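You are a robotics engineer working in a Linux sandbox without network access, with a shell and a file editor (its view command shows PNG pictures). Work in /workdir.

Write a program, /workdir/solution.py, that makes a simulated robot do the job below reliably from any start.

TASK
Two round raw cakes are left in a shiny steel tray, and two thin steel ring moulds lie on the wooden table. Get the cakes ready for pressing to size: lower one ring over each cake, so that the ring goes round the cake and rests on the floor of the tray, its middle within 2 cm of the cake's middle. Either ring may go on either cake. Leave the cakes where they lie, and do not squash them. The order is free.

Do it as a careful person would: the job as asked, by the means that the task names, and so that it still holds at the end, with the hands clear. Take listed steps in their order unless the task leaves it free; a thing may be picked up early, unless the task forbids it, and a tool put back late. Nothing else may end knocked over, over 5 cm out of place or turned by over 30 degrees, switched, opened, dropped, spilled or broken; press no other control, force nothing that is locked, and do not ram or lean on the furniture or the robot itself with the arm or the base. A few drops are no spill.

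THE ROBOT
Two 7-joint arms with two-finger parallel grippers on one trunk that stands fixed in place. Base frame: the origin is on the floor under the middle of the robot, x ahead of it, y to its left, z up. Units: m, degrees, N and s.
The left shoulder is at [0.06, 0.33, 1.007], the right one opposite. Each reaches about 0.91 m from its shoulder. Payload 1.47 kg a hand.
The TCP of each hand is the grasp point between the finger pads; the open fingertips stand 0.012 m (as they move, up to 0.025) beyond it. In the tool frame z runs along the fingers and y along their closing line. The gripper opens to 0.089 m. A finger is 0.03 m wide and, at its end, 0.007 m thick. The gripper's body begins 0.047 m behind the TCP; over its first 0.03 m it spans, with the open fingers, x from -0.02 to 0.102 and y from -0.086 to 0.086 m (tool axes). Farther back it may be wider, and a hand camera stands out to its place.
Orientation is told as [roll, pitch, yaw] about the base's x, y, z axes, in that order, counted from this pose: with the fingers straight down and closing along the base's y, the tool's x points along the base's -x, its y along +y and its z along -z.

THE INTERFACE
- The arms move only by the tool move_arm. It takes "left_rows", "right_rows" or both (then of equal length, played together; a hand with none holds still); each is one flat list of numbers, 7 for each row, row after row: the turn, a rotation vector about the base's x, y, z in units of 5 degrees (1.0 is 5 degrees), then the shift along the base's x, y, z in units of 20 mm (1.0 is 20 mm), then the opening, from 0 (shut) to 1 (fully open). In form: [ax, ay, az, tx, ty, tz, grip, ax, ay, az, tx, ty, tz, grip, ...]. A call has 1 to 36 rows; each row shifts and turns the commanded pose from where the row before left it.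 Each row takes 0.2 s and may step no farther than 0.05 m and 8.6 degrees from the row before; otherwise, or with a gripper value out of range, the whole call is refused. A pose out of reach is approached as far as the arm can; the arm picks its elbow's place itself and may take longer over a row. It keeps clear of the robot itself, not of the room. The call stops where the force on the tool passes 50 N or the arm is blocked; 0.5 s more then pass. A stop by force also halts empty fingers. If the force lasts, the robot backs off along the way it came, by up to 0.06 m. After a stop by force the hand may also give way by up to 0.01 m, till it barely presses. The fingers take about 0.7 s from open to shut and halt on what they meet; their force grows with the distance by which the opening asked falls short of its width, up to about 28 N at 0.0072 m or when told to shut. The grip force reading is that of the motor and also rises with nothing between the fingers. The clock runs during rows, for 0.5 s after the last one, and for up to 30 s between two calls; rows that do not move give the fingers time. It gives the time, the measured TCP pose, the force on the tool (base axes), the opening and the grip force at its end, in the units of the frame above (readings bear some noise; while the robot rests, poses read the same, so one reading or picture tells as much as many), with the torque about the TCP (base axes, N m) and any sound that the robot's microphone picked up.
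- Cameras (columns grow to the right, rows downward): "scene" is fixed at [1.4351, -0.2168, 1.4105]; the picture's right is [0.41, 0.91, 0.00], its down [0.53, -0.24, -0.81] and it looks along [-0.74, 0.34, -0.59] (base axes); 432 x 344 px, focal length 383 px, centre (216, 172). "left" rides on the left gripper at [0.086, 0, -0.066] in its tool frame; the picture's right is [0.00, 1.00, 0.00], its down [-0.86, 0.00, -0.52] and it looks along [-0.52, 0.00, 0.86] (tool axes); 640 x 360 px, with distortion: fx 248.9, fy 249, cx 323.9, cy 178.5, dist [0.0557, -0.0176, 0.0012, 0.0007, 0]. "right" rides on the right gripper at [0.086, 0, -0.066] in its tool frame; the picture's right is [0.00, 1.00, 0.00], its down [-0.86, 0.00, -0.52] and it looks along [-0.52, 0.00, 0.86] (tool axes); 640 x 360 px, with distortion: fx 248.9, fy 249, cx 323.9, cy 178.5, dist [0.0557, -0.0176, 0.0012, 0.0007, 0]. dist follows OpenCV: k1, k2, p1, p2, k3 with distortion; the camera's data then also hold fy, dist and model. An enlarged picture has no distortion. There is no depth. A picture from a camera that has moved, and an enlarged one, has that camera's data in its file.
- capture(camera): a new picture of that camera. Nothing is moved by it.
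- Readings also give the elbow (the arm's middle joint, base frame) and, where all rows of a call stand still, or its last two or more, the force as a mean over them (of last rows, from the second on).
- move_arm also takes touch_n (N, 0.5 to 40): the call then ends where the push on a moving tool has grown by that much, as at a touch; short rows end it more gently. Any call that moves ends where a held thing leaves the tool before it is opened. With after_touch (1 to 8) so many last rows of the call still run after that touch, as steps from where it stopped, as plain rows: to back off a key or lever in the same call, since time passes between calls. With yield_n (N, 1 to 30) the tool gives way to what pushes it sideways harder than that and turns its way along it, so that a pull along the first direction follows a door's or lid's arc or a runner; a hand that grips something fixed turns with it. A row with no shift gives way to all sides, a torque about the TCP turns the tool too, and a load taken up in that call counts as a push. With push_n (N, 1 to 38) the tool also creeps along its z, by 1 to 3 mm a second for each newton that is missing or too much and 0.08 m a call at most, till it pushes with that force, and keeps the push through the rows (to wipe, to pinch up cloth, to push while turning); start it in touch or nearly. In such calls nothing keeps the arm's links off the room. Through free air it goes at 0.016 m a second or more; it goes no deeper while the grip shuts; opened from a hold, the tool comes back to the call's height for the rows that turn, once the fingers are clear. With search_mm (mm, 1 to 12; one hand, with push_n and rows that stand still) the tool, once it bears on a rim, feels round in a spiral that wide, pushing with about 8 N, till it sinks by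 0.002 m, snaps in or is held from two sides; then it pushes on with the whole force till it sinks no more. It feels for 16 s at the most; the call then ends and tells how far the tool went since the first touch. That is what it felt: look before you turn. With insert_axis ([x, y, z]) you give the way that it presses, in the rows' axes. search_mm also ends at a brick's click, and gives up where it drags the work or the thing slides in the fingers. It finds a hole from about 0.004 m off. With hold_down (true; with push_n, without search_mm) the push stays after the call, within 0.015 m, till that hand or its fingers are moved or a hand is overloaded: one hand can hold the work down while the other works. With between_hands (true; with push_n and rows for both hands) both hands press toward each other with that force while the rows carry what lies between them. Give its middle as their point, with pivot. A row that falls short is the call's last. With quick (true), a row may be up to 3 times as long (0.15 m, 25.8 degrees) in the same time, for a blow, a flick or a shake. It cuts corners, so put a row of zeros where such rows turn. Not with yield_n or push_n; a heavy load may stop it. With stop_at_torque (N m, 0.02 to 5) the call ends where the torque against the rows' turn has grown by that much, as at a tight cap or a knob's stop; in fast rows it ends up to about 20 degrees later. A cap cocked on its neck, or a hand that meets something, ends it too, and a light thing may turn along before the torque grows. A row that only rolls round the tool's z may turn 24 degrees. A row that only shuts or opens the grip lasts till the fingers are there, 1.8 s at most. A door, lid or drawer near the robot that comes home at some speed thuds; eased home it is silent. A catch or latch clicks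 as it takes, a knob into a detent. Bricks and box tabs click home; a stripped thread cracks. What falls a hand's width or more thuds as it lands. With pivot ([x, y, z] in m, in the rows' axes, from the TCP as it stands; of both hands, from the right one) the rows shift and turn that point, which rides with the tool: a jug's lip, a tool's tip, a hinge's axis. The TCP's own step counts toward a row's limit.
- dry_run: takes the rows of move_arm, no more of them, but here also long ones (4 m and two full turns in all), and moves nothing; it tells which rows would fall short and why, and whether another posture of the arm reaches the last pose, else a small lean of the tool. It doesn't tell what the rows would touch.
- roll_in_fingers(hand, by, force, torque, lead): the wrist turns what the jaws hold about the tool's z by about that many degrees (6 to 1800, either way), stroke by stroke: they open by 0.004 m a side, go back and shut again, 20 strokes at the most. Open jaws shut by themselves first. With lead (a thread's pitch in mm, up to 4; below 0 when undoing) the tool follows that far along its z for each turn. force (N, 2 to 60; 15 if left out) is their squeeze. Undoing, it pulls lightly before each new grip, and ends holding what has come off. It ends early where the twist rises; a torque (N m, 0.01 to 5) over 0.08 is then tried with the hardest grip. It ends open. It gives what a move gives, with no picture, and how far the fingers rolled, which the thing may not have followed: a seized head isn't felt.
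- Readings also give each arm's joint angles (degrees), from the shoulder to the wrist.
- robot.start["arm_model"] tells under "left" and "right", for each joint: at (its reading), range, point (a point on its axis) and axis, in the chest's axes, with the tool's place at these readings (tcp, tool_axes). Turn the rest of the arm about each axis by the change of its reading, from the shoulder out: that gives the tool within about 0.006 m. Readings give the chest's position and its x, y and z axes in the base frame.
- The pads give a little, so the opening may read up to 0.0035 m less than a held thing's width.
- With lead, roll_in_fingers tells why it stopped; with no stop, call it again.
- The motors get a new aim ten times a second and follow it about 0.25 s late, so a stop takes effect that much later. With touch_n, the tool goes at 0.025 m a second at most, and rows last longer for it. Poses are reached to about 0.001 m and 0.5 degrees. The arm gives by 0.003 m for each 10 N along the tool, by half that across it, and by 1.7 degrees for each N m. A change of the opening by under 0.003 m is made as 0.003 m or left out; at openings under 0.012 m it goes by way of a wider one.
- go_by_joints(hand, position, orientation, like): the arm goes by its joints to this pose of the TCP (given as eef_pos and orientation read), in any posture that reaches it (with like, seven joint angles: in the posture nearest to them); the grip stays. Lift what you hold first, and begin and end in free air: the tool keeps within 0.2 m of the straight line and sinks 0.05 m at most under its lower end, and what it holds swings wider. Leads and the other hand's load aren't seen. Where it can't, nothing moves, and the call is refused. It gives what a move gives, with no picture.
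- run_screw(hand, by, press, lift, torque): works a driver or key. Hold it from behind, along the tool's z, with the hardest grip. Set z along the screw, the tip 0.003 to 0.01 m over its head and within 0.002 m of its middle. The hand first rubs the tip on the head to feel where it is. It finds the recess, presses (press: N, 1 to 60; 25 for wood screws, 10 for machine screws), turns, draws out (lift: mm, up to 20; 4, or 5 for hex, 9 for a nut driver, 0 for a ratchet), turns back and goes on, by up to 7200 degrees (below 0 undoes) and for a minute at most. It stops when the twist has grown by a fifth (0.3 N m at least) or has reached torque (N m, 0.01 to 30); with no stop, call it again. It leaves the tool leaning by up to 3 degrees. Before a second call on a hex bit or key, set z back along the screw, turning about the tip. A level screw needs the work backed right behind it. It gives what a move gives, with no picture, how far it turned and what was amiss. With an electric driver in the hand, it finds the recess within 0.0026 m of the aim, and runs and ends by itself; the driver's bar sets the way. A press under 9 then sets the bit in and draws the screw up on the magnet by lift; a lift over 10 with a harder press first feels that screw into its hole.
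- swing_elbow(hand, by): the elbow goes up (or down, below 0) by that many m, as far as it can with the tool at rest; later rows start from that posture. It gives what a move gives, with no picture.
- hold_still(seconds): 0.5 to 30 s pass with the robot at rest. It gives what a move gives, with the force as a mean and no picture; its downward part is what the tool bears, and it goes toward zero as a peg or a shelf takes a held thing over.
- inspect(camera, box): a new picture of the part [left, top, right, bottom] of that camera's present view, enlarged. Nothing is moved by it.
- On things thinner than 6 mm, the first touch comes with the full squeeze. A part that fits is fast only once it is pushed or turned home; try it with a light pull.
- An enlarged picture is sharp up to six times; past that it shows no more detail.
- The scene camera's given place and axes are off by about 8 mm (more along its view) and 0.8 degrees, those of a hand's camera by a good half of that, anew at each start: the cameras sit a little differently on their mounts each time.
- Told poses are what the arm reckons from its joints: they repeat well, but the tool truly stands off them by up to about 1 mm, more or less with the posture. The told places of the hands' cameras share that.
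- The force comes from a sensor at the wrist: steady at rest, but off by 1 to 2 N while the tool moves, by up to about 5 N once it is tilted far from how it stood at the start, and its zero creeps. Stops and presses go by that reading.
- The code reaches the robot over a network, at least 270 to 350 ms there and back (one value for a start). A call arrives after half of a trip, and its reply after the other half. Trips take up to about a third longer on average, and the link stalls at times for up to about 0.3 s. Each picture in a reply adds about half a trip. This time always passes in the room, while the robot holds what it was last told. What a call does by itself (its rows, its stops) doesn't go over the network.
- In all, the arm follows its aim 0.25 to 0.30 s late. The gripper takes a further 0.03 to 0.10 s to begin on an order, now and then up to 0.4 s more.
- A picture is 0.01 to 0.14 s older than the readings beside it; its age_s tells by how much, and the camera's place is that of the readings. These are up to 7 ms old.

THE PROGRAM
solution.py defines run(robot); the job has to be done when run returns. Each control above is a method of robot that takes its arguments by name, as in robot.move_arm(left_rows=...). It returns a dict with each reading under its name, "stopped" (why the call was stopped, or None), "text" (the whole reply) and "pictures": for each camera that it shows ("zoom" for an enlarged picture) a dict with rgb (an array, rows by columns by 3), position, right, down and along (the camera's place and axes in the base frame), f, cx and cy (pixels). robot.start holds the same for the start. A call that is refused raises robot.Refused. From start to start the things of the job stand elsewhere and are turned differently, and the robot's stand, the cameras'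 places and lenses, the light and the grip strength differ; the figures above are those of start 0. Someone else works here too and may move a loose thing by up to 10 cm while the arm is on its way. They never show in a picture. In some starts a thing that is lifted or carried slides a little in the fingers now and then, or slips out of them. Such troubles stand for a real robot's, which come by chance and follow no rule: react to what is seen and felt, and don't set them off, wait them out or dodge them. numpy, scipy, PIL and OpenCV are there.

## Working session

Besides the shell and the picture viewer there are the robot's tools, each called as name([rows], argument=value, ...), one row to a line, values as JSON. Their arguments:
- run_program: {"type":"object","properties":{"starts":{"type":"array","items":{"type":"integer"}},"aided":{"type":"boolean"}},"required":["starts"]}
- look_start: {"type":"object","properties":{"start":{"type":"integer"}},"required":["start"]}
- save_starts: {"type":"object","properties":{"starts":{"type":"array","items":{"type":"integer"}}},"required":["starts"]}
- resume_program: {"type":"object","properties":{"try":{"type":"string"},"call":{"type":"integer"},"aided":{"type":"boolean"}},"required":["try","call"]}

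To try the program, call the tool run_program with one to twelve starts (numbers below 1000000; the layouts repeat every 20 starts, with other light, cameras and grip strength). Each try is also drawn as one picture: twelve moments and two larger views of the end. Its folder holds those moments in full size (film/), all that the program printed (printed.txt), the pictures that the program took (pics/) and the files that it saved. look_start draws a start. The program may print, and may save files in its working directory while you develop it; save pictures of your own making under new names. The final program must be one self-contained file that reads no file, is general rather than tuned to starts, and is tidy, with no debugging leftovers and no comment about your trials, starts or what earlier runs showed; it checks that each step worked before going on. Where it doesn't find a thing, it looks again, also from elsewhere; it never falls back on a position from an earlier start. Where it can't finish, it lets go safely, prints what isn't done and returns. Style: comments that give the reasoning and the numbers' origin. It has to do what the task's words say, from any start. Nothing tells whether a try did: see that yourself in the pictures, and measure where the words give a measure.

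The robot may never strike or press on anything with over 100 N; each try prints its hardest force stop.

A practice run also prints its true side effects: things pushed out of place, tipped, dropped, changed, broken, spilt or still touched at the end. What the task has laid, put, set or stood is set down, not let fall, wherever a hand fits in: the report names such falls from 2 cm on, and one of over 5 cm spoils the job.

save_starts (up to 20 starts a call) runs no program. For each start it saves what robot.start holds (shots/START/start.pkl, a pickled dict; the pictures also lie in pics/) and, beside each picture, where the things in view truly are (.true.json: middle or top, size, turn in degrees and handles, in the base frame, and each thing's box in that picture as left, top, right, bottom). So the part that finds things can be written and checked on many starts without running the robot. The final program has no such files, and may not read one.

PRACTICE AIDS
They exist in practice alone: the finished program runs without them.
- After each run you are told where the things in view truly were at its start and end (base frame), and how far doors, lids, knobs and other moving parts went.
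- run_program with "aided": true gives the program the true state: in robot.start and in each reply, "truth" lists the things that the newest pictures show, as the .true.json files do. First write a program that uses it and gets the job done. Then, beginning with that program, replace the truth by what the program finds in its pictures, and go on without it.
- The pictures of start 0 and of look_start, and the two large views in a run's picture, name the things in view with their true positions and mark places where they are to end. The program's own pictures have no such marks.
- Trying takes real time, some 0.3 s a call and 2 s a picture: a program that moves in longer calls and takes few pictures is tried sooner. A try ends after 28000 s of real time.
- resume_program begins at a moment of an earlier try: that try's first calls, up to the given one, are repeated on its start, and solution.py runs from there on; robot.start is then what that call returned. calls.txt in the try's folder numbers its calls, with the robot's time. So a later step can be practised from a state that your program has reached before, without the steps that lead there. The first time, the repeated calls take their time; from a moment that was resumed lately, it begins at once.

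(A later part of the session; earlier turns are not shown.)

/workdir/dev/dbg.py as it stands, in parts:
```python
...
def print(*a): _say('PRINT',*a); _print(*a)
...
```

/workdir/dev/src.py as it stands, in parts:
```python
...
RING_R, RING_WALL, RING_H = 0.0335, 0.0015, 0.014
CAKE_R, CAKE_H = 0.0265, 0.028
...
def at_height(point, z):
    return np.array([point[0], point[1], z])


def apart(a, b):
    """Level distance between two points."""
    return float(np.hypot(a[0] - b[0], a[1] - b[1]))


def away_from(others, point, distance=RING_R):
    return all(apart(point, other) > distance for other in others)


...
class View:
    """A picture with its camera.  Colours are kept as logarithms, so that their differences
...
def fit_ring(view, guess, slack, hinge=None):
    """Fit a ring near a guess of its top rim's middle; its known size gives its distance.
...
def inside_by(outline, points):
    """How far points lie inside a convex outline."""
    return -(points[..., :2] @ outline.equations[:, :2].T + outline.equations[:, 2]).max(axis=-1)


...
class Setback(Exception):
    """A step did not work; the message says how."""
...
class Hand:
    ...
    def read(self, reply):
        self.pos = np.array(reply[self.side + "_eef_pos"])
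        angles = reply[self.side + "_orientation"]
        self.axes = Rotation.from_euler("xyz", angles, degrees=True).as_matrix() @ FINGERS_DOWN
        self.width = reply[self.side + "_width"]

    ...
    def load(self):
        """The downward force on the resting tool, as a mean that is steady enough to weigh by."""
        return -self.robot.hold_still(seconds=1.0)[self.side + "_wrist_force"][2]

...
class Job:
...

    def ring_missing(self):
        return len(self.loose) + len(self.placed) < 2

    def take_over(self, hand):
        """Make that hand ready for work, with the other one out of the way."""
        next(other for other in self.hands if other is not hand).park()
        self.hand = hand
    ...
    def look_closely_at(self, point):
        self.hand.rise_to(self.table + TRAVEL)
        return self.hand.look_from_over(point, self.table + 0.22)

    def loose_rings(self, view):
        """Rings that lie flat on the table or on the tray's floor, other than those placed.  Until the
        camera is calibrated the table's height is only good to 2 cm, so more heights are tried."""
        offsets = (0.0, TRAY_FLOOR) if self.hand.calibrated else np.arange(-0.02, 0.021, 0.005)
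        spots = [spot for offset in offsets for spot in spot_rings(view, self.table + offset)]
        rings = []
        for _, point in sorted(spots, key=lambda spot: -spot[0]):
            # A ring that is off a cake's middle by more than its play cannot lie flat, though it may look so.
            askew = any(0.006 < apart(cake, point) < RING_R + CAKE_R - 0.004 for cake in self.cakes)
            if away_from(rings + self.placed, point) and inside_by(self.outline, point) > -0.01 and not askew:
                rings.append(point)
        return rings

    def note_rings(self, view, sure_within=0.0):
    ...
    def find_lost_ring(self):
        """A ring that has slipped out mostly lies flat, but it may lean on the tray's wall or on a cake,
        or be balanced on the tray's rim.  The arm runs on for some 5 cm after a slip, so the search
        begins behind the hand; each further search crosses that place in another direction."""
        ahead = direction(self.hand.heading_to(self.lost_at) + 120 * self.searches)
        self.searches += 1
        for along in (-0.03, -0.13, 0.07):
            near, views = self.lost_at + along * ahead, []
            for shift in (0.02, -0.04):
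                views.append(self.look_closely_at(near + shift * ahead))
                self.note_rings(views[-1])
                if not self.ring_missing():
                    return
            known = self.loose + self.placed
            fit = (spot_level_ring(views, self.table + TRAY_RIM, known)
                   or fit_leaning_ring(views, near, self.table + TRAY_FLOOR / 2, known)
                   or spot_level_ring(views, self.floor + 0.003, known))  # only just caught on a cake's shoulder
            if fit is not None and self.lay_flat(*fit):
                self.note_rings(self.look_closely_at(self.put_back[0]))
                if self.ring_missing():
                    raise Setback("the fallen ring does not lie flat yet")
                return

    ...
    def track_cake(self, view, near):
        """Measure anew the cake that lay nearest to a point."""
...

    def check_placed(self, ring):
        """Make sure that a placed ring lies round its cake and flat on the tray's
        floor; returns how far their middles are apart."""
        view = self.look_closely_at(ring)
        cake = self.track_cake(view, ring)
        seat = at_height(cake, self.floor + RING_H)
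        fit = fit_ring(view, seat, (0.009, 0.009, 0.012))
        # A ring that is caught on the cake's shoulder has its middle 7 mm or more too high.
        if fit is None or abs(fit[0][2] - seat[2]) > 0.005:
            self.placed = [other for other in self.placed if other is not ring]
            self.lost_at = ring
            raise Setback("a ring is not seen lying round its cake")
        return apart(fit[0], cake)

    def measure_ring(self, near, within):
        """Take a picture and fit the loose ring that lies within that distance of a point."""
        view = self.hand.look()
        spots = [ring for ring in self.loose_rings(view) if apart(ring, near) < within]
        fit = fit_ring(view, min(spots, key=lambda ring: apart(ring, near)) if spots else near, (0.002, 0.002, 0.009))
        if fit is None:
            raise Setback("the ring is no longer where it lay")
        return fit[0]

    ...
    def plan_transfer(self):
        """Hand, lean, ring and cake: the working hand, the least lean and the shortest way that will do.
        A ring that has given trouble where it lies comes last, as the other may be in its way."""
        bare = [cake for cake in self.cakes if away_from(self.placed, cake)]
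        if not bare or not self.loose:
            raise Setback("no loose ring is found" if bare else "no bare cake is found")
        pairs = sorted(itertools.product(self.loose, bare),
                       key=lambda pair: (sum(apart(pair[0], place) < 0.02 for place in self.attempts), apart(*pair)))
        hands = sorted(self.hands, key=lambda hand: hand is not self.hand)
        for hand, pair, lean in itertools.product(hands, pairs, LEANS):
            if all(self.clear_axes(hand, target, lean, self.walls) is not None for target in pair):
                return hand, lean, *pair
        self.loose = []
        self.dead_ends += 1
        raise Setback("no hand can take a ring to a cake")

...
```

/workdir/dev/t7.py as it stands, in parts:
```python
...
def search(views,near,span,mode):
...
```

```bash
cd /workdir && cat > dev/seat.py <<'E'
import sys,glob,pickle,numpy as np
sys.path.insert(0,'dev')
import importlib.util
spec=importlib.util.spec_from_file_location('src','dev/src.py'); S=importlib.util.module_from_spec(spec); spec.loader.exec_module(S)
import re
from scipy.spatial.transform import Rotation
for d in sorted(glob.glob('runs/04[0-5]_*')):
    try: L=pickle.load(open(d+'/log.pkl','rb'))
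    except Exception as e: continue
    txt=open(d+'/log.txt').read()
    m=re.findall(r'grip_ring \(array\(\[([^\]]*)\]\), np.float64\(([\d.]+)\)',txt)
    if not m: continue
    mount=np.array([float(x) for x in m[0][0].split(',')])/1000; table=float(m[0][1])
    for i,e in enumerate(L):
        if 'look_from_over' not in e['tag'] or abs(e['pos'][2]-0.879)>0.004 or i<17: continue
        cakes=[t for t in e['truth'] if t['name']=='raw cake']; rings=[t for t in e['truth'] if t['name']=='ring mould']
        axes=Rotation.from_euler('xyz',e['ori'],degrees=True).as_matrix()@S.FINGERS_DOWN
        v=S.View(e['pic'],axes@mount,np.zeros(3))
        for c in cakes:
            if S.apart(c['centre'],v.eye)>0.05: continue
            for r in rings:
                off=S.apart(c['centre'],r['centre'])
                if off<0.03:
                    seat=S.at_height(np.array(c['centre']),table+0.003+S.RING_H)
                    fit=S.fit_ring(v,seat,(0.009,0.009,0.012))
                    print(d[5:],i,'off %.1f'%(off*1000),'tilt',r['tilt'],'z',r['centre'][2],'cz',c['centre'][2],None if fit is None else 'dz %.1f  d %.1f'%((fit[0][2]-seat[2])*1000,S.apart(fit[0],seat)*1000))
E
python dev/seat.py > /tmp/seat.txt; wc -l /tmp/seat.txt; awk '$6>1 || $4>2.5' /tmp/seat.txt; echo; awk '$6<=1 && $4<=2.5 {print $12}' /tmp/seat.txt | sort -n | tr '\n' ' '
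```

```text
59 /tmp/seat.txt
041_start20 19 off 14.6 tilt 23 z 0.783 cz 0.777 dz 11.9  d 13.5
041_start20 52 off 2.8 tilt 0 z 0.77 cz 0.775 dz 1.8  d 3.1
041_start37 19 off 14.3 tilt 23 z 0.783 cz 0.777 dz 13.2  d 14.0
041_start39 53 off 3.0 tilt 180 z 0.77 cz 0.775 dz 2.2  d 3.2
044_start20 60 off 6.3 tilt 0 z 0.785 cz 0.775 dz 15.7  d 6.8
044_start20 60 off 5.1 tilt 0 z 0.77 cz 0.775 dz 15.7  d 6.8
044_start20 65 off 6.3 tilt 0 z 0.785 cz 0.775 dz 15.2  d 6.5
044_start20 65 off 5.1 tilt 0 z 0.77 cz 0.775 dz 15.2  d 6.5
044_start20 74 off 6.3 tilt 0 z 0.785 cz 0.775 dz 15.4  d 6.5
044_start20 74 off 5.1 tilt 0 z 0.77 cz 0.775 dz 15.4  d 6.5
044_start20 79 off 6.3 tilt 0 z 0.785 cz 0.775 dz 15.1  d 6.9
044_start20 79 off 5.1 tilt 0 z 0.77 cz 0.775 dz 15.1  d 6.9
044_start20 88 off 6.3 tilt 0 z 0.785 cz 0.775 dz 15.4  d 7.0
044_start20 88 off 5.1 tilt 0 z 0.77 cz 0.775 dz 15.4  d 7.0
044_start20 112 off 3.2 tilt 0 z 0.77 cz 0.775 dz 1.8  d 2.8
044_start36 19 off 20.6 tilt 22 z 0.782 cz 0.775 None
044_start36 22 off 19.4 tilt 22 z 0.782 cz 0.775 dz -0.2  d 7.6
044_start36 45 off 25.5 tilt 25 z 0.784 cz 0.777 None
044_start37 19 off 22.8 tilt 25 z 0.784 cz 0.777 dz -14.8  d 8.7
044_start37 38 off 21.0 tilt 22 z 0.782 cz 0.775 dz 15.4  d 12.8
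044_start37 49 off 2.8 tilt 0 z 0.77 cz 0.775 dz 1.4  d 4.1
045_start20 19 off 10.2 tilt 20 z 0.782 cz 0.777 None
045_start20 30 off 3.2 tilt 0 z 0.77 cz 0.775 dz 1.1  d 3.3
045_start20 38 off 8.1 tilt 18 z 0.781 cz 0.777 dz 7.3  d 8.9
045_start20 51 off 3.2 tilt 0 z 0.77 cz 0.775 dz 1.1  d 3.1
045_start21 19 off 3.0 tilt 0 z 0.77 cz 0.775 dz 1.8  d 4.3
045_start21 36 off 6.4 tilt 1 z 0.771 cz 0.777 dz 2.5  d 7.7
045_start21 49 off 1.4 tilt 5 z 0.773 cz 0.776 dz 4.1  d 1.0
045_start22 24 off 3.6 tilt 0 z 0.77 cz 0.777 dz 1.6  d 4.7
045_start22 34 off 3.0 tilt 0 z 0.77 cz 0.777 dz 1.0  d 4.2
045_start22 49 off 4.5 tilt 0 z 0.77 cz 0.775 dz 1.4  d 5.1
045_start22 56 off 3.6 tilt 0 z 0.77 cz 0.775 dz 1.7  d 4.9
045_start22 63 off 5.1 tilt 0 z 0.77 cz 0.775 dz 1.5  d 6.5
045_start22 66 off 6.1 tilt 0 z 0.77 cz 0.775 dz 1.9  d 7.4
045_start22 77 off 2.8 tilt 0 z 0.77 cz 0.775 dz 1.9  d 2.1
045_start22 78 off 4.1 tilt 0 z 0.77 cz 0.777 dz 0.9  d 5.2
045_start37 19 off 13.3 tilt 23 z 0.783 cz 0.777 dz 12.5  d 13.4
045_start37 22 off 10.2 tilt 18 z 0.781 cz 0.77 dz 10.4  d 11.0
045_start37 29 off 10.2 tilt 18 z 0.781 cz 0.77 dz 9.4  d 11.3
045_start37 41 off 10.2 tilt 18 z 0.781 cz 0.77 dz 11.6  d 10.2
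045_start37 62 off 4.1 tilt 0 z 0.771 cz 0.77 dz 15.7  d 8.5
045_start37 62 off 7.1 tilt 0 z 0.785 cz 0.77 dz 15.7  d 8.5
045_start37 97 off 3.2 tilt 0 z 0.771 cz 0.776 dz 2.2  d 4.7

0.4 0.7 0.7 0.7 0.8 1.1 1.4 1.4 1.5 1.5 1.8 1.8 1.9 1.9 1.9 2.2 
```

```bash
cd /workdir && cp dev/src.py dev/src_v6.py && python - <<'E'
s=open('dev/src.py').read()
old=s[s.index("            # A ring that is off a cake's middle by more than its play"):s.index("        return rings\n")]
new='''            # At a cake a ring may look flat and yet be caught on it, so that is left to the closer search.
            if (away_from(rings + self.placed, point) and away_from(self.cakes, point, RING_R + CAKE_R - 0.004)
                    and inside_by(self.outline, point) > -0.01):
                rings.append(point)
'''
s=s.replace(old,new)

s=s.replace('''    def ring_missing(self):
        return len(self.loose) + len(self.placed) < 2
''','''    def ring_missing(self):
        return len(self.loose) + len(self.placed) < 2

    def bare_cakes(self):
        return [cake for cake in self.cakes if away_from(self.placed, cake)]
''')

s=s.replace('''                if not self.ring_missing():
                    return
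            known = self.loose + self.placed
''','''                if not self.ring_missing():
                    return
            for cake in self.bare_cakes():
                # A ring that has dropped neatly round a cake is best left there, if both views agree on it.
                rings = [self.seated_ring(view, cake) for view in views]
                if all(ring is not None for ring in rings) and apart(*rings) < 0.003:
                    self.placed.append(rings[0])
                    return
            known = self.loose + self.placed
''')

old=s[s.index("    def check_placed(self, ring):"):s.index("    def measure_ring(self, near, within):")]
new='''    def seated_ring(self, view, cake):
        """The ring that lies round that cake and flat on the tray's floor, or None."""
        seat = at_height(cake, self.floor + RING_H)
        fit = fit_ring(view, seat, (0.009, 0.009, 0.012))
        # A ring that is caught on the cake's shoulder has its middle 7 mm or more too high.
        return fit[0] if fit is not None and abs(fit[0][2] - seat[2]) < 0.005 else None

    def check_placed(self, ring):
        """Make sure that a placed ring lies right; returns how far its middle is from the cake's."""
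        view = self.look_closely_at(ring)
        cake = self.track_cake(view, ring)
        seen = self.seated_ring(view, cake)
        if seen is None:
            self.placed = [other for other in self.placed if other is not ring]
            self.lost_at = ring
            raise Setback("a ring is not seen lying round its cake")
        return apart(seen, cake)

'''
s=s.replace(old,new)
s=s.replace('''        bare = [cake for cake in self.cakes if away_from(self.placed, cake)]
        if not bare''','''        bare = self.bare_cakes()
        if not bare''')
open('dev/src.py','w').write(s)
E
diff dev/src_v6.py dev/src.py; awk 'length>120' dev/src.py
cat > dev/seat2.py <<'E'
import sys,glob,pickle,numpy as np,re
import importlib.util
from multiprocessing import Pool
spec=importlib.util.spec_from_file_location('src','dev/src.py'); S=importlib.util.module_from_spec(spec); spec.loader.exec_module(S)
from scipy.spatial.transform import Rotation
def one(d):
    out=[]
    try: L=pickle.load(open(d+'/log.pkl','rb'))
    except Exception as e: return out
    txt=open(d+'/log.txt').read()
    m=re.findall(r'grip_ring \(array\(\[([^\]]*)\]\), np.float64\(([\d.]+)\)',txt)
    if not m: return out
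    mount=np.array([float(x) for x in m[0][0].split(',')])/1000; table=float(m[0][1])
    def view(e):
        axes=Rotation.from_euler('xyz',e['ori'],degrees=True).as_matrix()@S.FINGERS_DOWN
        return S.View(e['pic'],axes@mount,np.zeros(3))
    for i in range(17,len(L)-1):
        a,b=L[i],L[i+1]
        if not all('look_from_over' in e['tag'] and abs(e['pos'][2]-0.879)<0.004 for e in (a,b)): continue
        if not 0.05<S.apart(a['pos'],b['pos'])<0.07: continue
        va,vb=view(a),view(b)
        cakes=[t for t in a['truth'] if t['name']=='raw cake']; rings=[t for t in a['truth']+b['truth'] if t['name']=='ring mould']
        for c in cakes:
            seat=S.at_height(np.array(c['centre']),table+0.003+S.RING_H)
            r=min(rings,key=lambda r:S.apart(r['centre'],c['centre'])) if rings else dict(centre=[9,9,9],tilt=0)
            off=S.apart(r['centre'],c['centre'])
            flat=off<0.008 and r['centre'][2]<0.7725 and not any(S.apart(q['centre'],c['centre'])<0.03 and q['centre'][2]>0.78 for q in rings)
            f=[S.fit_ring(v,seat,(0.009,0.009,0.012)) for v in (va,vb)]
            ok=all(x is not None and abs(x[0][2]-seat[2])<0.005 for x in f) and S.apart(f[0][0],f[1][0])<0.003
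            out.append('%s %d truth %s says %s off %.1f tilt %s eye %.0f %s %s'%(d[5:],i,flat,ok,off*1000,r['tilt'],1000*S.apart(va.eye,seat),[None if x is None else round((x[0][2]-seat[2])*1000,1) for x in f],round(1000*S.apart(f[0][0],f[1][0]),1) if None not in [x and 1 for x in f] else ''))
    return out
if __name__=='__main__':
    with Pool(6) as p:
        for o in p.map(one,sorted(glob.glob('runs/0[234][0-9]_*'))): 
            for l in o: print(l)
E
nproc; time python dev/seat2.py > /tmp/seat2.txt; wc -l /tmp/seat2.txt; awk '{print $4,$6}' /tmp/seat2.txt | sort | uniq -c; grep "truth False says True" /tmp/seat2.txt; awk '$4=="True" && $12<40' /tmp/seat2.txt
```

```text
544a545,547
>     def bare_cakes(self):
>         return [cake for cake in self.cakes if away_from(self.placed, cake)]
> 
565,567c568,570
<             # A ring that is off a cake's middle by more than its play cannot lie flat, though it may look so.
<             askew = any(0.006 < apart(cake, point) < RING_R + CAKE_R - 0.004 for cake in self.cakes)
<             if away_from(rings + self.placed, point) and inside_by(self.outline, point) > -0.01 and not askew:
---
>             # At a cake a ring may look flat and yet be caught on it, so that is left to the closer search.
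>             if (away_from(rings + self.placed, point) and away_from(self.cakes, point, RING_R + CAKE_R - 0.004)
>                     and inside_by(self.outline, point) > -0.01):
619a623,628
>             for cake in self.bare_cakes():
>                 # A ring that has dropped neatly round a cake is best left there, if both views agree on it.
>                 rings = [self.seated_ring(view, cake) for view in views]
>                 if all(ring is not None for ring in rings) and apart(*rings) < 0.003:
>                     self.placed.append(rings[0])
>                     return
649,653c658,659
<     def check_placed(self, ring):
<         """Make sure that a placed ring lies round its cake and flat on the tray's
<         floor; returns how far their middles are apart."""
<         view = self.look_closely_at(ring)
<         cake = self.track_cake(view, ring)
---
>     def seated_ring(self, view, cake):
>         """The ring that lies round that cake and flat on the tray's floor, or None."""
657c663,670
<         if fit is None or abs(fit[0][2] - seat[2]) > 0.005:
---
>         return fit[0] if fit is not None and abs(fit[0][2] - seat[2]) < 0.005 else None
> 
>     def check_placed(self, ring):
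>         """Make sure that a placed ring lies right; returns how far its middle is from the cake's."""
>         view = self.look_closely_at(ring)
>         cake = self.track_cake(view, ring)
>         seen = self.seated_ring(view, cake)
>         if seen is None:
661c674
<         return apart(fit[0], cake)
---
>         return apart(seen, cake)
739c752
<         bare = [cake for cake in self.cakes if away_from(self.placed, cake)]
---
>         bare = self.bare_cakes()
2
208 /tmp/seat2.txt
    189 False False
      6 True False
     13 True True
041_start39 42 truth True says True off 2.0 tilt 0 eye 39 [np.float64(0.8), np.float64(2.4)] 0.8
045_start21 36 truth True says True off 6.4 tilt 1 eye 15 [np.float64(2.5), np.float64(3.4)] 0.8
045_start22 63 truth True says True off 5.1 tilt 0 eye 15 [np.float64(1.5), np.float64(0.8)] 0.5
045_start22 66 truth True says True off 6.1 tilt 0 eye 27 [np.float64(1.9), np.float64(1.7)] 0.6
real	1m15.956s
user	1m49.085s
sys	0m1.493s
```

```bash
cd /workdir && cat dev/src.py dev/dbg.py dev/exp6.py > solution.py && python -c "import ast;ast.parse(open('solution.py').read())"
```

```text
(no output)
```

run_program(starts=[21,22,23,24], aided=true)

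```text
start 21: the program ran to its end; ended at 165 s after 83 calls; force stops 0; side effects: ring mould was let fall 3 cm into its place; picture: runs/046_start21/film.png
truly, at the start (base frame, m): ring mould middle [0.466, -0.033, 0.767], turned 107.0 degrees; tray bottom top [0.876, 0.111, 0.763], turned -44.0 degrees; ring mould middle [0.597, -0.179, 0.767], turned -98.0 degrees; raw cake middle [0.707, 0.053, 0.777]; raw cake middle [0.806, -0.047, 0.775]
truly, at the end (base frame, m): ring mould middle [0.707, 0.054, 0.77], turned 101.0 degrees; tray bottom top [0.876, 0.111, 0.763], turned -44.0 degrees; ring mould middle [0.806, -0.051, 0.77], turned -92.0 degrees; raw cake middle [0.707, 0.053, 0.777]; raw cake middle [0.806, -0.047, 0.775]; steel tray middle [0.876, 0.111, 0.783], turned -44.0 degrees; dough lump middle [0.808, -0.301, 0.771]
Setback: TEST DROP beyond False 0.004.
Both rings lie round their cakes, 1 and 6 mm off the middle.

start 22: the program ran to its end; ended at 590 s after 188 calls; force stops 0; side effects: ring tipped; ring mould was let fall 3 cm into its place; ring mould was let fall 5 cm into its place; picture: runs/046_start22/film.png
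truly, at the start (base frame, m): ring mould middle [0.525, -0.102, 0.767], turned 162.0 degrees; tray bottom top [0.841, 0.147, 0.763], turned -44.0 degrees; ring mould middle [0.64, -0.157, 0.767], turned -60.0 degrees; raw cake middle [0.671, 0.088, 0.777]; raw cake middle [0.771, -0.011, 0.775]
truly, at the end (base frame, m): ring mould middle [0.668, 0.09, 0.77], turned 167.0 degrees; tray bottom top [0.841, 0.147, 0.764], turned -44.0 degrees; ring mould middle [0.618, -0.135, 0.793], turned -139.0 degrees; raw cake middle [0.671, 0.088, 0.777]; raw cake middle [0.771, -0.011, 0.775]; dough lump middle [0.772, -0.265, 0.771]
Setback: the ring slipped out of the fingers.
Setback: TEST DROP beyond False 0.005.
Setback: the ring is not to be seen in the fingers.
Setback: the ring slipped out of the fingers.
Setback: no loose ring is found.
Setback: something is in the fingers' way.
Setback: no loose ring is found.
Setback: no loose ring is found.
Not done: 1 of the 2 cakes are still without a ring.

start 23: the program ran to its end; ended at 162 s after 83 calls; force stops 0; side effects: ring mould was let fall 4 cm into its place; picture: runs/046_start23/film.png
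truly, at the start (base frame, m): ring mould middle [0.401, -0.012, 0.767], turned -145.0 degrees; tray bottom top [0.805, 0.111, 0.763], turned -44.0 degrees; ring mould middle [0.473, -0.116, 0.767], turned -156.0 degrees; raw cake middle [0.636, 0.053, 0.777]; raw cake middle [0.736, -0.047, 0.775]; dough lump middle [0.737, -0.301, 0.771]; steel tray middle [0.805, 0.111, 0.783], turned -44.0 degrees
truly, at the end (base frame, m): ring mould middle [0.635, 0.047, 0.77], turned -152.0 degrees; tray bottom top [0.805, 0.111, 0.763], turned -44.0 degrees; ring mould middle [0.737, -0.045, 0.77], turned -165.0 degrees; raw cake middle [0.636, 0.053, 0.777]; raw cake middle [0.736, -0.047, 0.775]; steel tray middle [0.805, 0.111, 0.783], turned -44.0 degrees; dough lump middle [0.737, -0.301, 0.771]
Setback: TEST DROP beyond False 0.007.
Both rings lie round their cakes, 1 and 6 mm off the middle.

start 24: the program ran to its end; ended at 169 s after 85 calls; force stops 0; side effects: ring mould was let fall 3 cm into its place; picture: runs/046_start24/film.png
truly, at the start (base frame, m): ring mould middle [0.491, -0.087, 0.767], turned -110.0 degrees; tray bottom top [0.841, 0.147, 0.763], turned -44.0 degrees; ring mould middle [0.607, -0.199, 0.767], turned 44.0 degrees; raw cake middle [0.671, 0.088, 0.777]; raw cake middle [0.771, -0.011, 0.775]; dough lump middle [0.772, -0.265, 0.771]
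truly, at the end (base frame, m): ring mould middle [0.67, 0.088, 0.77], turned -101.0 degrees; tray bottom top [0.841, 0.147, 0.763], turned -44.0 degrees; ring mould middle [0.766, -0.013, 0.77], turned 58.0 degrees; raw cake middle [0.671, 0.088, 0.777]; raw cake middle [0.771, -0.011, 0.775]; steel tray middle [0.841, 0.147, 0.783], turned -44.0 degrees; dough lump middle [0.772, -0.265, 0.771]
Setback: TEST DROP beyond False 0.005.
Both rings lie round their cakes, 1 and 7 mm off the middle.
```

```bash
cd /workdir && cp dev/src.py solution.py; cut -c1-190 runs/046_start22/log.txt | grep -v "unfold\|measure_cast\|0.38[0-9]*, 0.4\|0.39[0-9]*, 0.4" | sed -n 42,190p
```

```text
  pic 16 look<measure_ring
    measure_ring (array([ 0.6386, -0.1578,  0.7737]), (array([-1.4, -0.8, -0.3]), 0))
t 83.3 send<go [0.638, -0.1581, 0.7849] [0.3, 30.9, -135.0] F [-1.6, 0.8, -1.2] w 0.0889 q [-49  64  65 113 -82  29  15] 
t 85.3 send<set_opening [0.6381, -0.1578, 0.7849] [0.2, 30.9, -135.0] F [-1.6, 0.9, -1.1] w 0.0673 q [-49  64  65 113 -82  29  15] 
    grip_ring (array([ 0.6,  3.5, -7.9]), np.float64(0.7599))
    grip_ring (array([ 0.6,  3.5, -7.9]), np.float64(0.7599))
t 86.9 send<go [0.6387, -0.1574, 0.805] [0.3, 30.9, -135.0] F [-1.6, 1.1, -1.6] w 0.0673 q [-50  62  68 114 -79  30  14] 
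t 88.3 send<rise_to [0.6385, -0.158, 0.843] [0.2, 30.9, -135.0] F [-1.2, 0.9, -1.0] w 0.0583 q [-53  60  72 114 -73  33  11] stopped in row 2 (right hand): the held thing left the tool; the 
PRINT Setback: the ring slipped out of the fingers.
t 89.8 send<set_opening [0.6385, -0.1578, 0.8429] [0.3, 30.9, -135.0] F [-1.3, 0.9, -1.1] w 0.0889 q [-53  60  72 114 -73  33  11] 
t 90.9 send<rise_to [0.6381, -0.1578, 0.8592] [0.3, 30.9, -135.0] F [-1.6, 0.8, -0.8] w 0.0889 q [-54  58  75 115 -71  34  10] 
t 95.4 send<rise_to [0.6385, -0.1577, 1.1] [0.3, 30.9, -135.0] F [-1.4, 0.9, -1.1] w 0.0889 q [-59  48 100  98 -47  61  -1] 
t 100.0 send<go [0.591, -0.1713, 0.8788] [-0.2, 30.8, -163.3] F [-1.8, 0.6, -1.1] w 0.0889 q [-59  39  77 127 -80  31  55] 
  pic 18 look<look_from_over
t 102.8 send<go [0.4533, -0.1388, 0.959] [-0.1, 31.0, -154.4] F [-1.6, 0.7, -0.6] w 0.0889 q [-91  45 120 148 -67  42  47] 
  pic 19 look<look_from_over
t 105.5 send<go [0.5246, -0.1016, 0.8599] [0.2, 31.2, -153.7] F [-1.4, 0.9, -0.8] w 0.0889 q [-53  32  76 134 -84  23  61] 
  pic 20 look<measure_ring
    measure_ring (array([ 0.5245, -0.1027,  0.7745]), (array([-0.5, -0.7,  0.5]), 0))
t 109.5 send<feel_toward [0.5246, -0.1023, 0.8068] [0.2, 31.2, -153.7] F [-1.6, 0.7, -0.9] w 0.0889 q [ -44   38   64  132 -100   24   73] 
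  pic 21 look<measure_ring
    measure_ring (array([ 0.5242, -0.1027,  0.7743]), (array([-0.8, -0.7,  0.3]), 0))
t 114.4 send<feel_toward [0.5248, -0.1017, 0.778] [0.1, 31.2, -153.7] F [-1.3, 0.9, -0.5] w 0.0889 q [ -40   43   61  131 -108   25   78] stopped in row 17 (right hand): the force on the too
  pic 22 look<measure_ring
    measure_ring (array([ 0.5238, -0.1028,  0.7739]), (array([-1.2, -0.8, -0.1]), 0))
t 116.2 send<go [0.5236, -0.1028, 0.7844] [-0.1, 30.5, -153.8] F [-1.7, 0.8, -1.0] w 0.0889 q [ -41   41   61  131 -104   25   76] 
t 118.1 send<set_opening [0.5238, -0.1026, 0.7845] [-0.1, 30.5, -154.3] F [-1.8, 0.7, -1.0] w 0.0673 q [ -41   41   61  131 -104   25   77] 
    grip_ring (array([ 0.6,  3.5, -7.9]), np.float64(0.76))
t 119.6 send<go [0.5242, -0.1032, 0.8051] [-0.1, 30.5, -154.3] F [-1.4, 0.5, -1.6] w 0.0673 q [-43  38  64 132 -99  23  73] 
t 120.9 send<rise_to [0.5238, -0.1037, 0.8426] [-0.1, 30.5, -154.3] F [-1.7, 0.7, -1.0] w 0.0673 q [-49  32  70 134 -86  22  64] 
  pic 23 look<lift_ring
    measure_held (array([  0.1,   0.5, -10.5]), 0.0, (array([-1.1, -0.2,  0.1]), 0))
t 125.8 send<go [0.6104, 0.0564, 0.842] [0.0, 31.2, -149.4] F [-1.4, 0.9, -1.2] w 0.0673 q [-15  53  61 101 -83  38  56] 
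t 127.4 send<go [0.667, 0.0899, 0.8227] [0.0, 31.2, -149.4] F [-1.4, 0.4, -1.5] w 0.0673 q [ -4  63  57  82 -81  40  47] 
t 128.9 _dropping<advance [0.6665, 0.0903, 0.823] [0.0, 31.2, -149.3] F [-1.7, 0.4, -0.9] w 0.0731 q [ -4  63  57  82 -81  40  47] 
t 130.4 _dropping<advance [0.6665, 0.0902, 0.823] [0.0, 31.2, -149.3] F [-1.8, 0.4, -0.9] w 0.059 q [ -4  63  57  82 -81  40  47] 
PRINT Setback: TEST DROP beyond False 0.005.
t 131.7 send<set_opening [0.6665, 0.0902, 0.823] [0.0, 31.2, -149.3] F [-1.7, 0.4, -0.9] w 0.0889 q [ -4  63  57  82 -81  40  47] 
t 132.9 send<rise_to [0.6665, 0.0895, 0.8602] [0.0, 31.2, -149.3] F [-1.9, 0.7, -0.8] w 0.0889 q [ -6  61  61  83 -78  44  45] 
t 137.3 send<rise_to [0.6667, 0.0896, 1.0994] [-0.1, 31.2, -149.4] F [-1.5, 0.8, -1.3] w 0.0889 q [ -1  49  72  61 -60  68  28] 
t 143.1 send<go [0.6262, 0.062, 0.8798] [0.1, 30.9, -145.3] F [-1.4, 0.8, -0.6] w 0.0889 q [-14  50  60  97 -72  37  43] 
  pic 25 look<look_from_over
t 145.5 send<go [0.577, 0.0279, 0.8788] [0.1, 31.1, -145.4] F [-1.6, 0.7, -1.3] w 0.0889 q [-23  42  63 112 -73  31  49] 
  pic 26 look<look_from_over
t 148.9 send<go [0.5582, -0.177, 0.96] [0.0, 30.8, -162.9] F [-1.4, 0.7, -0.7] w 0.0889 q [-82  30 101 133 -58  32  41] 
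  pic 27 look<look_from_over
t 151.5 send<go [0.6325, -0.1525, 0.8606] [-0.1, 30.8, -139.1] F [-1.1, 1.5, -1.4] w 0.0889 q [-51  50  70 117 -66  28  14] 
  pic 28 look<measure_ring
    measure_ring (array([ 0.6327, -0.1536,  0.7748]), (array([-1.3, -0.6,  0.8]), 0))
t 155.7 send<feel_toward [0.6328, -0.1541, 0.8072] [0.0, 30.9, -139.2] F [-1.1, 1.1, -1.1] w 0.0889 q [-46  53  61 116 -75  22  20] 
  pic 29 look<measure_ring
    measure_ring (array([ 0.6322, -0.1536,  0.7742]), (array([-1.8, -0.6,  0.2]), 0))
t 160.8 send<feel_toward [0.6329, -0.1533, 0.7775] [0.0, 30.8, -139.2] F [-1.0, 1.1, -0.7] w 0.0889 q [-43  55  56 114 -79  20  23] stopped in row 18 (right hand): the force on the tool chan
  pic 30 look<measure_ring
    measure_ring (array([ 0.6324, -0.1536,  0.7736]), (array([-1.6, -0.6, -0.4]), 0))
t 162.6 send<go [0.6319, -0.1541, 0.7846] [0.0, 30.9, -138.6] F [-1.5, 1.0, -1.3] w 0.0889 q [-44  55  57 115 -77  20  21] 
t 164.6 send<set_opening [0.6321, -0.154, 0.7848] [0.0, 31.1, -138.6] F [-1.3, 1.0, -1.3] w 0.067 q [-44  55  57 115 -78  20  21] 
    grip_ring (array([ 0.6,  3.5, -7.8]), np.float64(0.7595))
t 166.1 send<go [0.6323, -0.154, 0.8045] [0.0, 31.1, -138.6] F [-1.3, 1.4, -1.5] w 0.067 q [-46  53  60 116 -74  21  19] 
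t 167.4 send<rise_to [0.6322, -0.1535, 0.8434] [0.0, 31.1, -138.7] F [-1.3, 1.0, -1.2] w 0.067 q [-49  50  66 117 -68  25  15] 
  pic 31 look<lift_ring
PRINT Setback: the ring is not to be seen in the fingers.
t 170.8 send<feel_toward [0.6323, -0.1536, 0.842] [0.0, 31.0, -138.6] F [-1.3, 1.2, -1.3] w 0.0587 q [-49  50  66 117 -68  25  15] stopped in row 1 (right hand): the held thing left the tool
PRINT Setback: the ring slipped out of the fingers.
t 172.0 send<set_opening [0.6324, -0.1535, 0.8421] [0.0, 31.1, -138.6] F [-1.3, 1.1, -1.2] w 0.0889 q [-49  50  66 117 -68  25  15] 
t 173.1 send<rise_to [0.6321, -0.1539, 0.8595] [0.0, 31.0, -138.7] F [-1.3, 1.2, -1.3] w 0.0889 q [-51  49  68 117 -65  26  13] 
t 177.5 send<rise_to [0.6317, -0.1539, 1.0996] [-0.1, 31.1, -138.6] F [-1.1, 0.9, -1.6] w 0.0889 q [-62  42  98 101 -41  56   0] 
t 182.3 send<go [0.5843, -0.1691, 0.8788] [-0.5, 30.7, -162.9] F [-1.9, 0.7, -1.2] w 0.0889 q [-60  38  78 128 -80  30  55] 
  pic 33 look<look_from_over
t 185.5 send<go [0.5287, -0.1856, 0.88] [-0.1, 30.6, -162.7] F [-1.6, 0.3, -1.0] w 0.0889 q [-76  33  89 140 -80  26  57] 
  pic 34 look<look_from_over
    leaning None [([0.668, 0.09, 0.77], 0), ([0.618, -0.135, 0.793], 90)]
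t 212.1 send<go [0.4898, -0.1981, 0.8796] [-0.1, 30.9, -163.0] F [-1.6, 0.7, -0.5] w 0.0889 q [-89  33 100 148 -82  25  59] 
  pic 35 look<look_from_over
t 214.3 send<go [0.4322, -0.2149, 0.8793] [-0.1, 31.0, -162.9] F [-1.8, 0.7, -0.8] w 0.0889 q [-106   41  113  159  -84   30   58] 
  pic 36 look<look_from_over
    leaning None [([0.668, 0.09, 0.77], 0), ([0.618, -0.135, 0.793], 90)]
t 243.9 send<go [0.6801, -0.1402, 0.8788] [-0.1, 30.8, -162.9] F [-1.9, 0.5, -1.1] w 0.0889 q [-40  48  66 107 -76  37  48] 
  pic 37 look<look_from_over
t 246.9 send<go [0.6236, -0.156, 0.8787] [-0.2, 30.8, -163.0] F [-1.4, 0.7, -0.8] w 0.0889 q [-50  41  71 120 -78  32  52] 
  pic 38 look<look_from_over
    leaning None [([0.668, 0.09, 0.77], 0), ([0.618, -0.135, 0.793], 90)]
t 274.7 send<go [0.4663, -0.0999, 1.0997] [-0.1, 31.1, -150.9] F [-1.6, 0.7, -1.2] w 0.0889 q [-82  45 130 128 -51  60  37] 
  pic 39 look<look_from_over
t 277.2 send<go [0.6462, 0.0004, 1.0999] [-0.2, 30.9, -150.9] F [-1.8, 0.7, -1.1] w 0.0889 q [-25  36  76  84 -48  58  26] 
  pic 40 look<look_from_over
t 281.7 send<go [0.6828, -0.1323, 0.9791] [0.0, 31.1, -162.2] F [-1.4, 0.5, -1.1] w 0.0889 q [-41  37  70 103 -56  40  35] 
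  pic 41 look<look_from_over
t 286.2 send<go [0.5886, 0.0958, 0.9789] [0.0, 31.1, -141.1] F [-1.6, 1.3, -1.5] w 0.0889 q [-15  42  69  96 -60  44  35] 
  pic 42 look<look_from_over
t 289.6 send<go [0.3728, 0.011, 0.999] [0.4, 31.1, -132.8] F [-1.5, 1.9, -1.5] w 0.0889 q [-69  41 122 141 -58  43  42] 
  pic 43 look<look_from_over
t 293.9 send<go [0.5108, -0.3036, 1.0495] [0.2, 30.9, -176.4] F [-1.6, 0.7, -0.9] w 0.0889 q [-104   55  126  136  -63   62   44] 
  pic 44 look<look_from_over
    survey (np.float64(0.7594807688017667), [], [[0.671, 0.093, 0.776], [0.772, -0.005, 0.776]])
PRINT Setback: no loose ring is found.
t 298.2 send<rise_to [0.5104, -0.3021, 1.0994] [0.2, 30.9, -176.2] F [-1.5, 0.4, -0.8] w 0.0889 q [-103   54  131  129  -58   68   41] 
t 303.4 send<go [0.6008, -0.1709, 0.8788] [0.1, 31.0, -163.3] F [-2.0, 0.6, -0.7] w 0.0889 q [-57  40  75 125 -80  32  55] 
  pic 46 look<look_from_over
t 306.4 send<go [0.6435, -0.2095, 0.8794] [0.2, 30.9, -168.0] F [-1.4, 0.9, -1.0] w 0.0889 q [-55  42  71 118 -78  33  52] 
  pic 47 look<look_from_over
    leaning (array([ 0.7238, -0.139 ,  0.7944]), 66, 50) [([0.668, 0.09, 0.77], 0), ([0.618, -0.135, 0.793], 90)]
t 333.8 send<go [0.7255, -0.1368, 0.8605] [-0.2, 14.9, -130.2] F [-0.8, 0.7, -1.2] w 0.0889 q [-27  66  70  76 -59  64  -9] 
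t 339.1 send<feel_toward [0.725, -0.1362, 0.821] [-0.1, 15.0, -130.3] F [-0.6, 1.1, -0.1] w 0.0889 q [-27  68  67  77 -60  60  -8] stopped in row 22 (right hand): the force on the tool chang
PRINT Setback: something is in the fingers' way.
t 340.4 send<rise_to [0.7244, -0.1364, 0.8593] [-0.1, 15.1, -130.3] F [-0.7, 0.8, -0.9] w 0.0889 q [-27  65  69  76 -58  63  -9] 
t 345.2 send<rise_to [0.7246, -0.1363, 1.0994] [-0.1, 15.1, -130.3] F [-0.6, 0.9, -0.8] w 0.0889 q [ -1  56  67  26 -48  98 -23] 
t 351.3 send<go [0.5967, -0.1566, 0.8777] [0.2, 30.7, -162.4] F [-1.9, 0.6, -1.2] w 0.0889 q [-55  39  75 125 -80  31  55] 
  pic 49 look<look_from_over
t 353.5 send<go [0.6118, -0.1004, 0.8774] [0.0, 30.5, -157.4] F [-1.2, 0.7, -1.2] w 0.0889 q [-43  43  71 118 -78  34  52] 
  pic 50 look<look_from_over
    leaning None [([0.668, 0.09, 0.77], 0), ([0.618, -0.135, 0.793], 90)]
t 382.2 send<go [0.621, -0.0638, 0.8775] [0.4, 30.7, -154.6] F [-1.6, 1.5, -1.3] w 0.0889 q [-37  47  70 113 -79  37  51] 
  pic 51 look<look_from_over
t 384.8 send<go [0.6355, -0.0069, 0.879] [-0.1, 30.9, -150.8] F [-1.4, 0.9, -1.1] w 0.0889 q [-26  51  67 104 -78  39  47] 
  pic 52 look<look_from_over
    leaning None [([0.668, 0.09, 0.77], 0), ([0.618, -0.135, 0.793], 90)]
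t 413.0 send<go [0.5731, -0.2473, 0.8779] [-0.3, 31.0, -171.1] F [-1.4, 0.3, -1.2] w 0.0889 q [-74  33  81 134 -79  26  57] 
  pic 53 look<look_from_over
t 415.2 send<go [0.5875, -0.1929, 0.879] [-0.1, 30.8, -165.6] F [-2.1, 0.8, -1.1] w 0.0889 q [-62  36  77 129 -78  28  55] 
  pic 54 look<look_from_over
    leaning None [([0.668, 0.09, 0.77], 0), ([0.618, -0.135, 0.793], 90)]
t 443.5 send<go [0.4653, -0.0995, 1.0993] [0.4, 31.0, -150.0] F [-1.8, 1.1, -1.4] w 0.0889 q [-83  45 131 128 -50  60  36] 
  pic 55 look<look_from_over
t 446.2 send<go [0.6453, 0.0017, 1.1001] [0.1, 31.1, -150.6] F [-1.9, 1.2, -1.3] w 0.0889 q [-24  36  76  85 -48  57  26] 
  pic 56 look<look_from_over
t 450.5 send<go [0.6824, -0.1317, 0.9802] [-0.3, 30.9, -162.2] F [-2.1, 1.3, -1.1] w 0.0889 q [-40  36  69 103 -54  40  33] 
  pic 57 look<look_from_over
t 454.9 send<go [0.5896, 0.0937, 0.9794] [0.1, 30.9, -141.3] F [-1.3, 1.3, -1.1] w 0.0889 q [-14  41  68  96 -58  44  34] 
  pic 58 look<look_from_over
t 458.2 send<go [0.3747, 0.0092, 0.9992] [0.1, 31.1, -132.5] F [-1.7, 1.5, -1.2] w 0.0889 q [-70  41 122 141 -58  43  40] 
  pic 59 look<look_from_over
t 463.2 send<go [0.5108, -0.3023, 1.0495] [0.3, 31.1, -176.3] F [-1.6, 0.8, -0.8] w 0.0889 q [-104   55  126  136  -62   62   44] 
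  pic 60 look<look_from_over
    survey (np.float64(0.7594807688017667), [], [[0.671, 0.093, 0.776], [0.772, -0.005, 0.776]])
PRINT Setback: no loose ring is found.
t 467.3 send<rise_to [0.51, -0.3023, 1.0994] [0.3, 31.1, -176.3] F [-1.7, 0.4, -0.9] w 0.0889 q [-103   54  131  129  -58   68   41] 
t 473.2 send<go [0.585, -0.1673, 0.8796] [-0.2, 30.8, -162.5] F [-1.8, 0.7, -1.0] w 0.0889 q [-60  38  78 128 -80  30  55] 
  pic 62 look<look_from_over
t 475.3 send<go [0.5274, -0.1858, 0.8792] [-0.2, 31.0, -163.0] F [-1.8, 0.7, -1.0] w 0.0889 q [-76  33  89 140 -81  26  58] 
  pic 63 look<look_from_over
    leaning None [([0.668, 0.09, 0.77], 0), ([0.618, -0.135, 0.793], 90)]
t 502.2 send<go [0.4888, -0.1973, 0.8796] [-0.2, 30.8, -163.0] F [-1.7, 0.7, -1.3] w 0.0889 q [-89  33 100 148 -82  26  59] 
  pic 64 look<look_from_over
t 504.6 send<go [0.4315, -0.2152, 0.8793] [0.0, 31.0, -162.9] F [-1.9, 0.9, -1.0] w 0.0889 q [-106   42  113  160  -84   30   58] 
  pic 65 look<look_from_over
    leaning None [([0.668, 0.09, 0.77], 0), ([0.618, -0.135, 0.793], 90)]
t 534.9 send<go [0.6801, -0.1384, 0.8803] [0.0, 30.8, -162.9] F [-1.8, 0.9, -0.5] w 0.0889 q [-40  48  66 106 -76  37  47] 
  pic 66 look<look_from_over
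```

View /workdir/runs/046_start22/film.png

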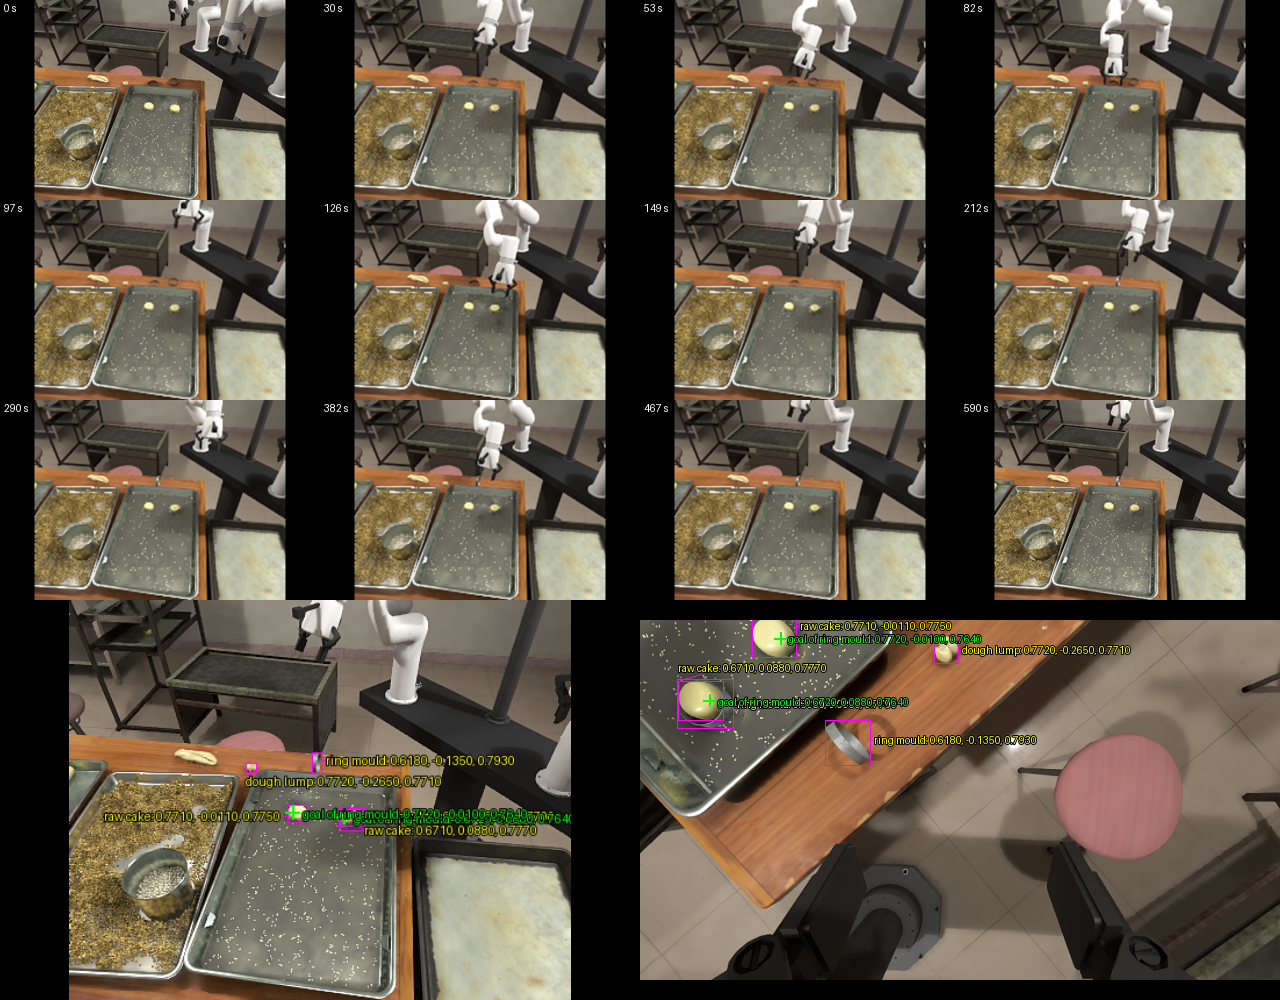

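```bash
cd /workdir && cat dev/pics.py; python - <<'E'
import pickle,numpy as np,cv2
L=pickle.load(open('runs/046_start22/log.pkl','rb'))
ims=[]
for i in (31,33,34,38,46,49):
    im=L[i]['pic']['rgb'].copy(); cv2.putText(im,str(i),(5,20),0,0.7,(255,255,0),2); ims.append(im)
    print(i,[(t['centre'],t['tilt'],t.get('turn')) for t in L[i]['truth'] if t['name']=='ring mould'])
cv2.imwrite('/tmp/s22.png',np.vstack([np.hstack(ims[k:k+2]) for k in (0,2,4)])[...,::-1])
print([t for t in L[33]['truth'] if t['name']=='ring mould'])
E
```

```text
import pickle,sys,numpy as np,cv2
out,d,cols,sc=sys.argv[1],sys.argv[2],int(sys.argv[3]),float(sys.argv[4]); crop=eval(sys.argv[5])
L=pickle.load(open(d+'/log.pkl','rb')); ims=[]
for i in map(int,sys.argv[6:]):
    e=L[i]; im=e['pic']['rgb'][:,:,::-1]
    if crop: im=im[crop[1]:crop[3],crop[0]:crop[2]]
    im=cv2.resize(im,None,fx=sc,fy=sc,interpolation=cv2.INTER_AREA if sc<1 else cv2.INTER_CUBIC)
    cv2.putText(im,str(i),(3,14),0,0.5,(255,0,255),1); ims.append(im)
    print(i,e['t'],e['pos'],e['w'],e['pic'].get('age_s'),[(t['centre'],t.get('tilt')) for t in e['truth'] if t['name']=='ring mould'])
while len(ims)%cols: ims.append(ims[0]*0)
cv2.imwrite(out,np.vstack([np.hstack(ims[i:i+cols]) for i in range(0,len(ims),cols)]))
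31 [([0.668, 0.09, 0.77], 0, None), ([0.619, -0.135, 0.794], 88, None)]
33 [([0.668, 0.09, 0.77], 0, None), ([0.618, -0.135, 0.793], 90, None)]
34 [([0.668, 0.09, 0.77], 0, None), ([0.618, -0.135, 0.793], 90, None)]
38 [([0.668, 0.09, 0.77], 0, None), ([0.618, -0.135, 0.793], 90, None)]
46 [([0.668, 0.09, 0.77], 0, None), ([0.618, -0.135, 0.793], 90, None)]
49 [([0.668, 0.09, 0.77], 0, None), ([0.618, -0.135, 0.793], 90, None)]
[{'name': 'ring mould', 'centre': [0.668, 0.09, 0.77], 'size': [0.067, 0.067, 0.014], 'yaw': 167.0, 'tilt': 0, 'foot_top_z': [0.763, 0.777]}, {'name': 'ring mould', 'centre': [0.618, -0.135, 0.793], 'size': [0.067, 0.067, 0.014], 'yaw': -139.0, 'tilt': 90, 'foot_top_z': [0.756, 0.831]}]
```

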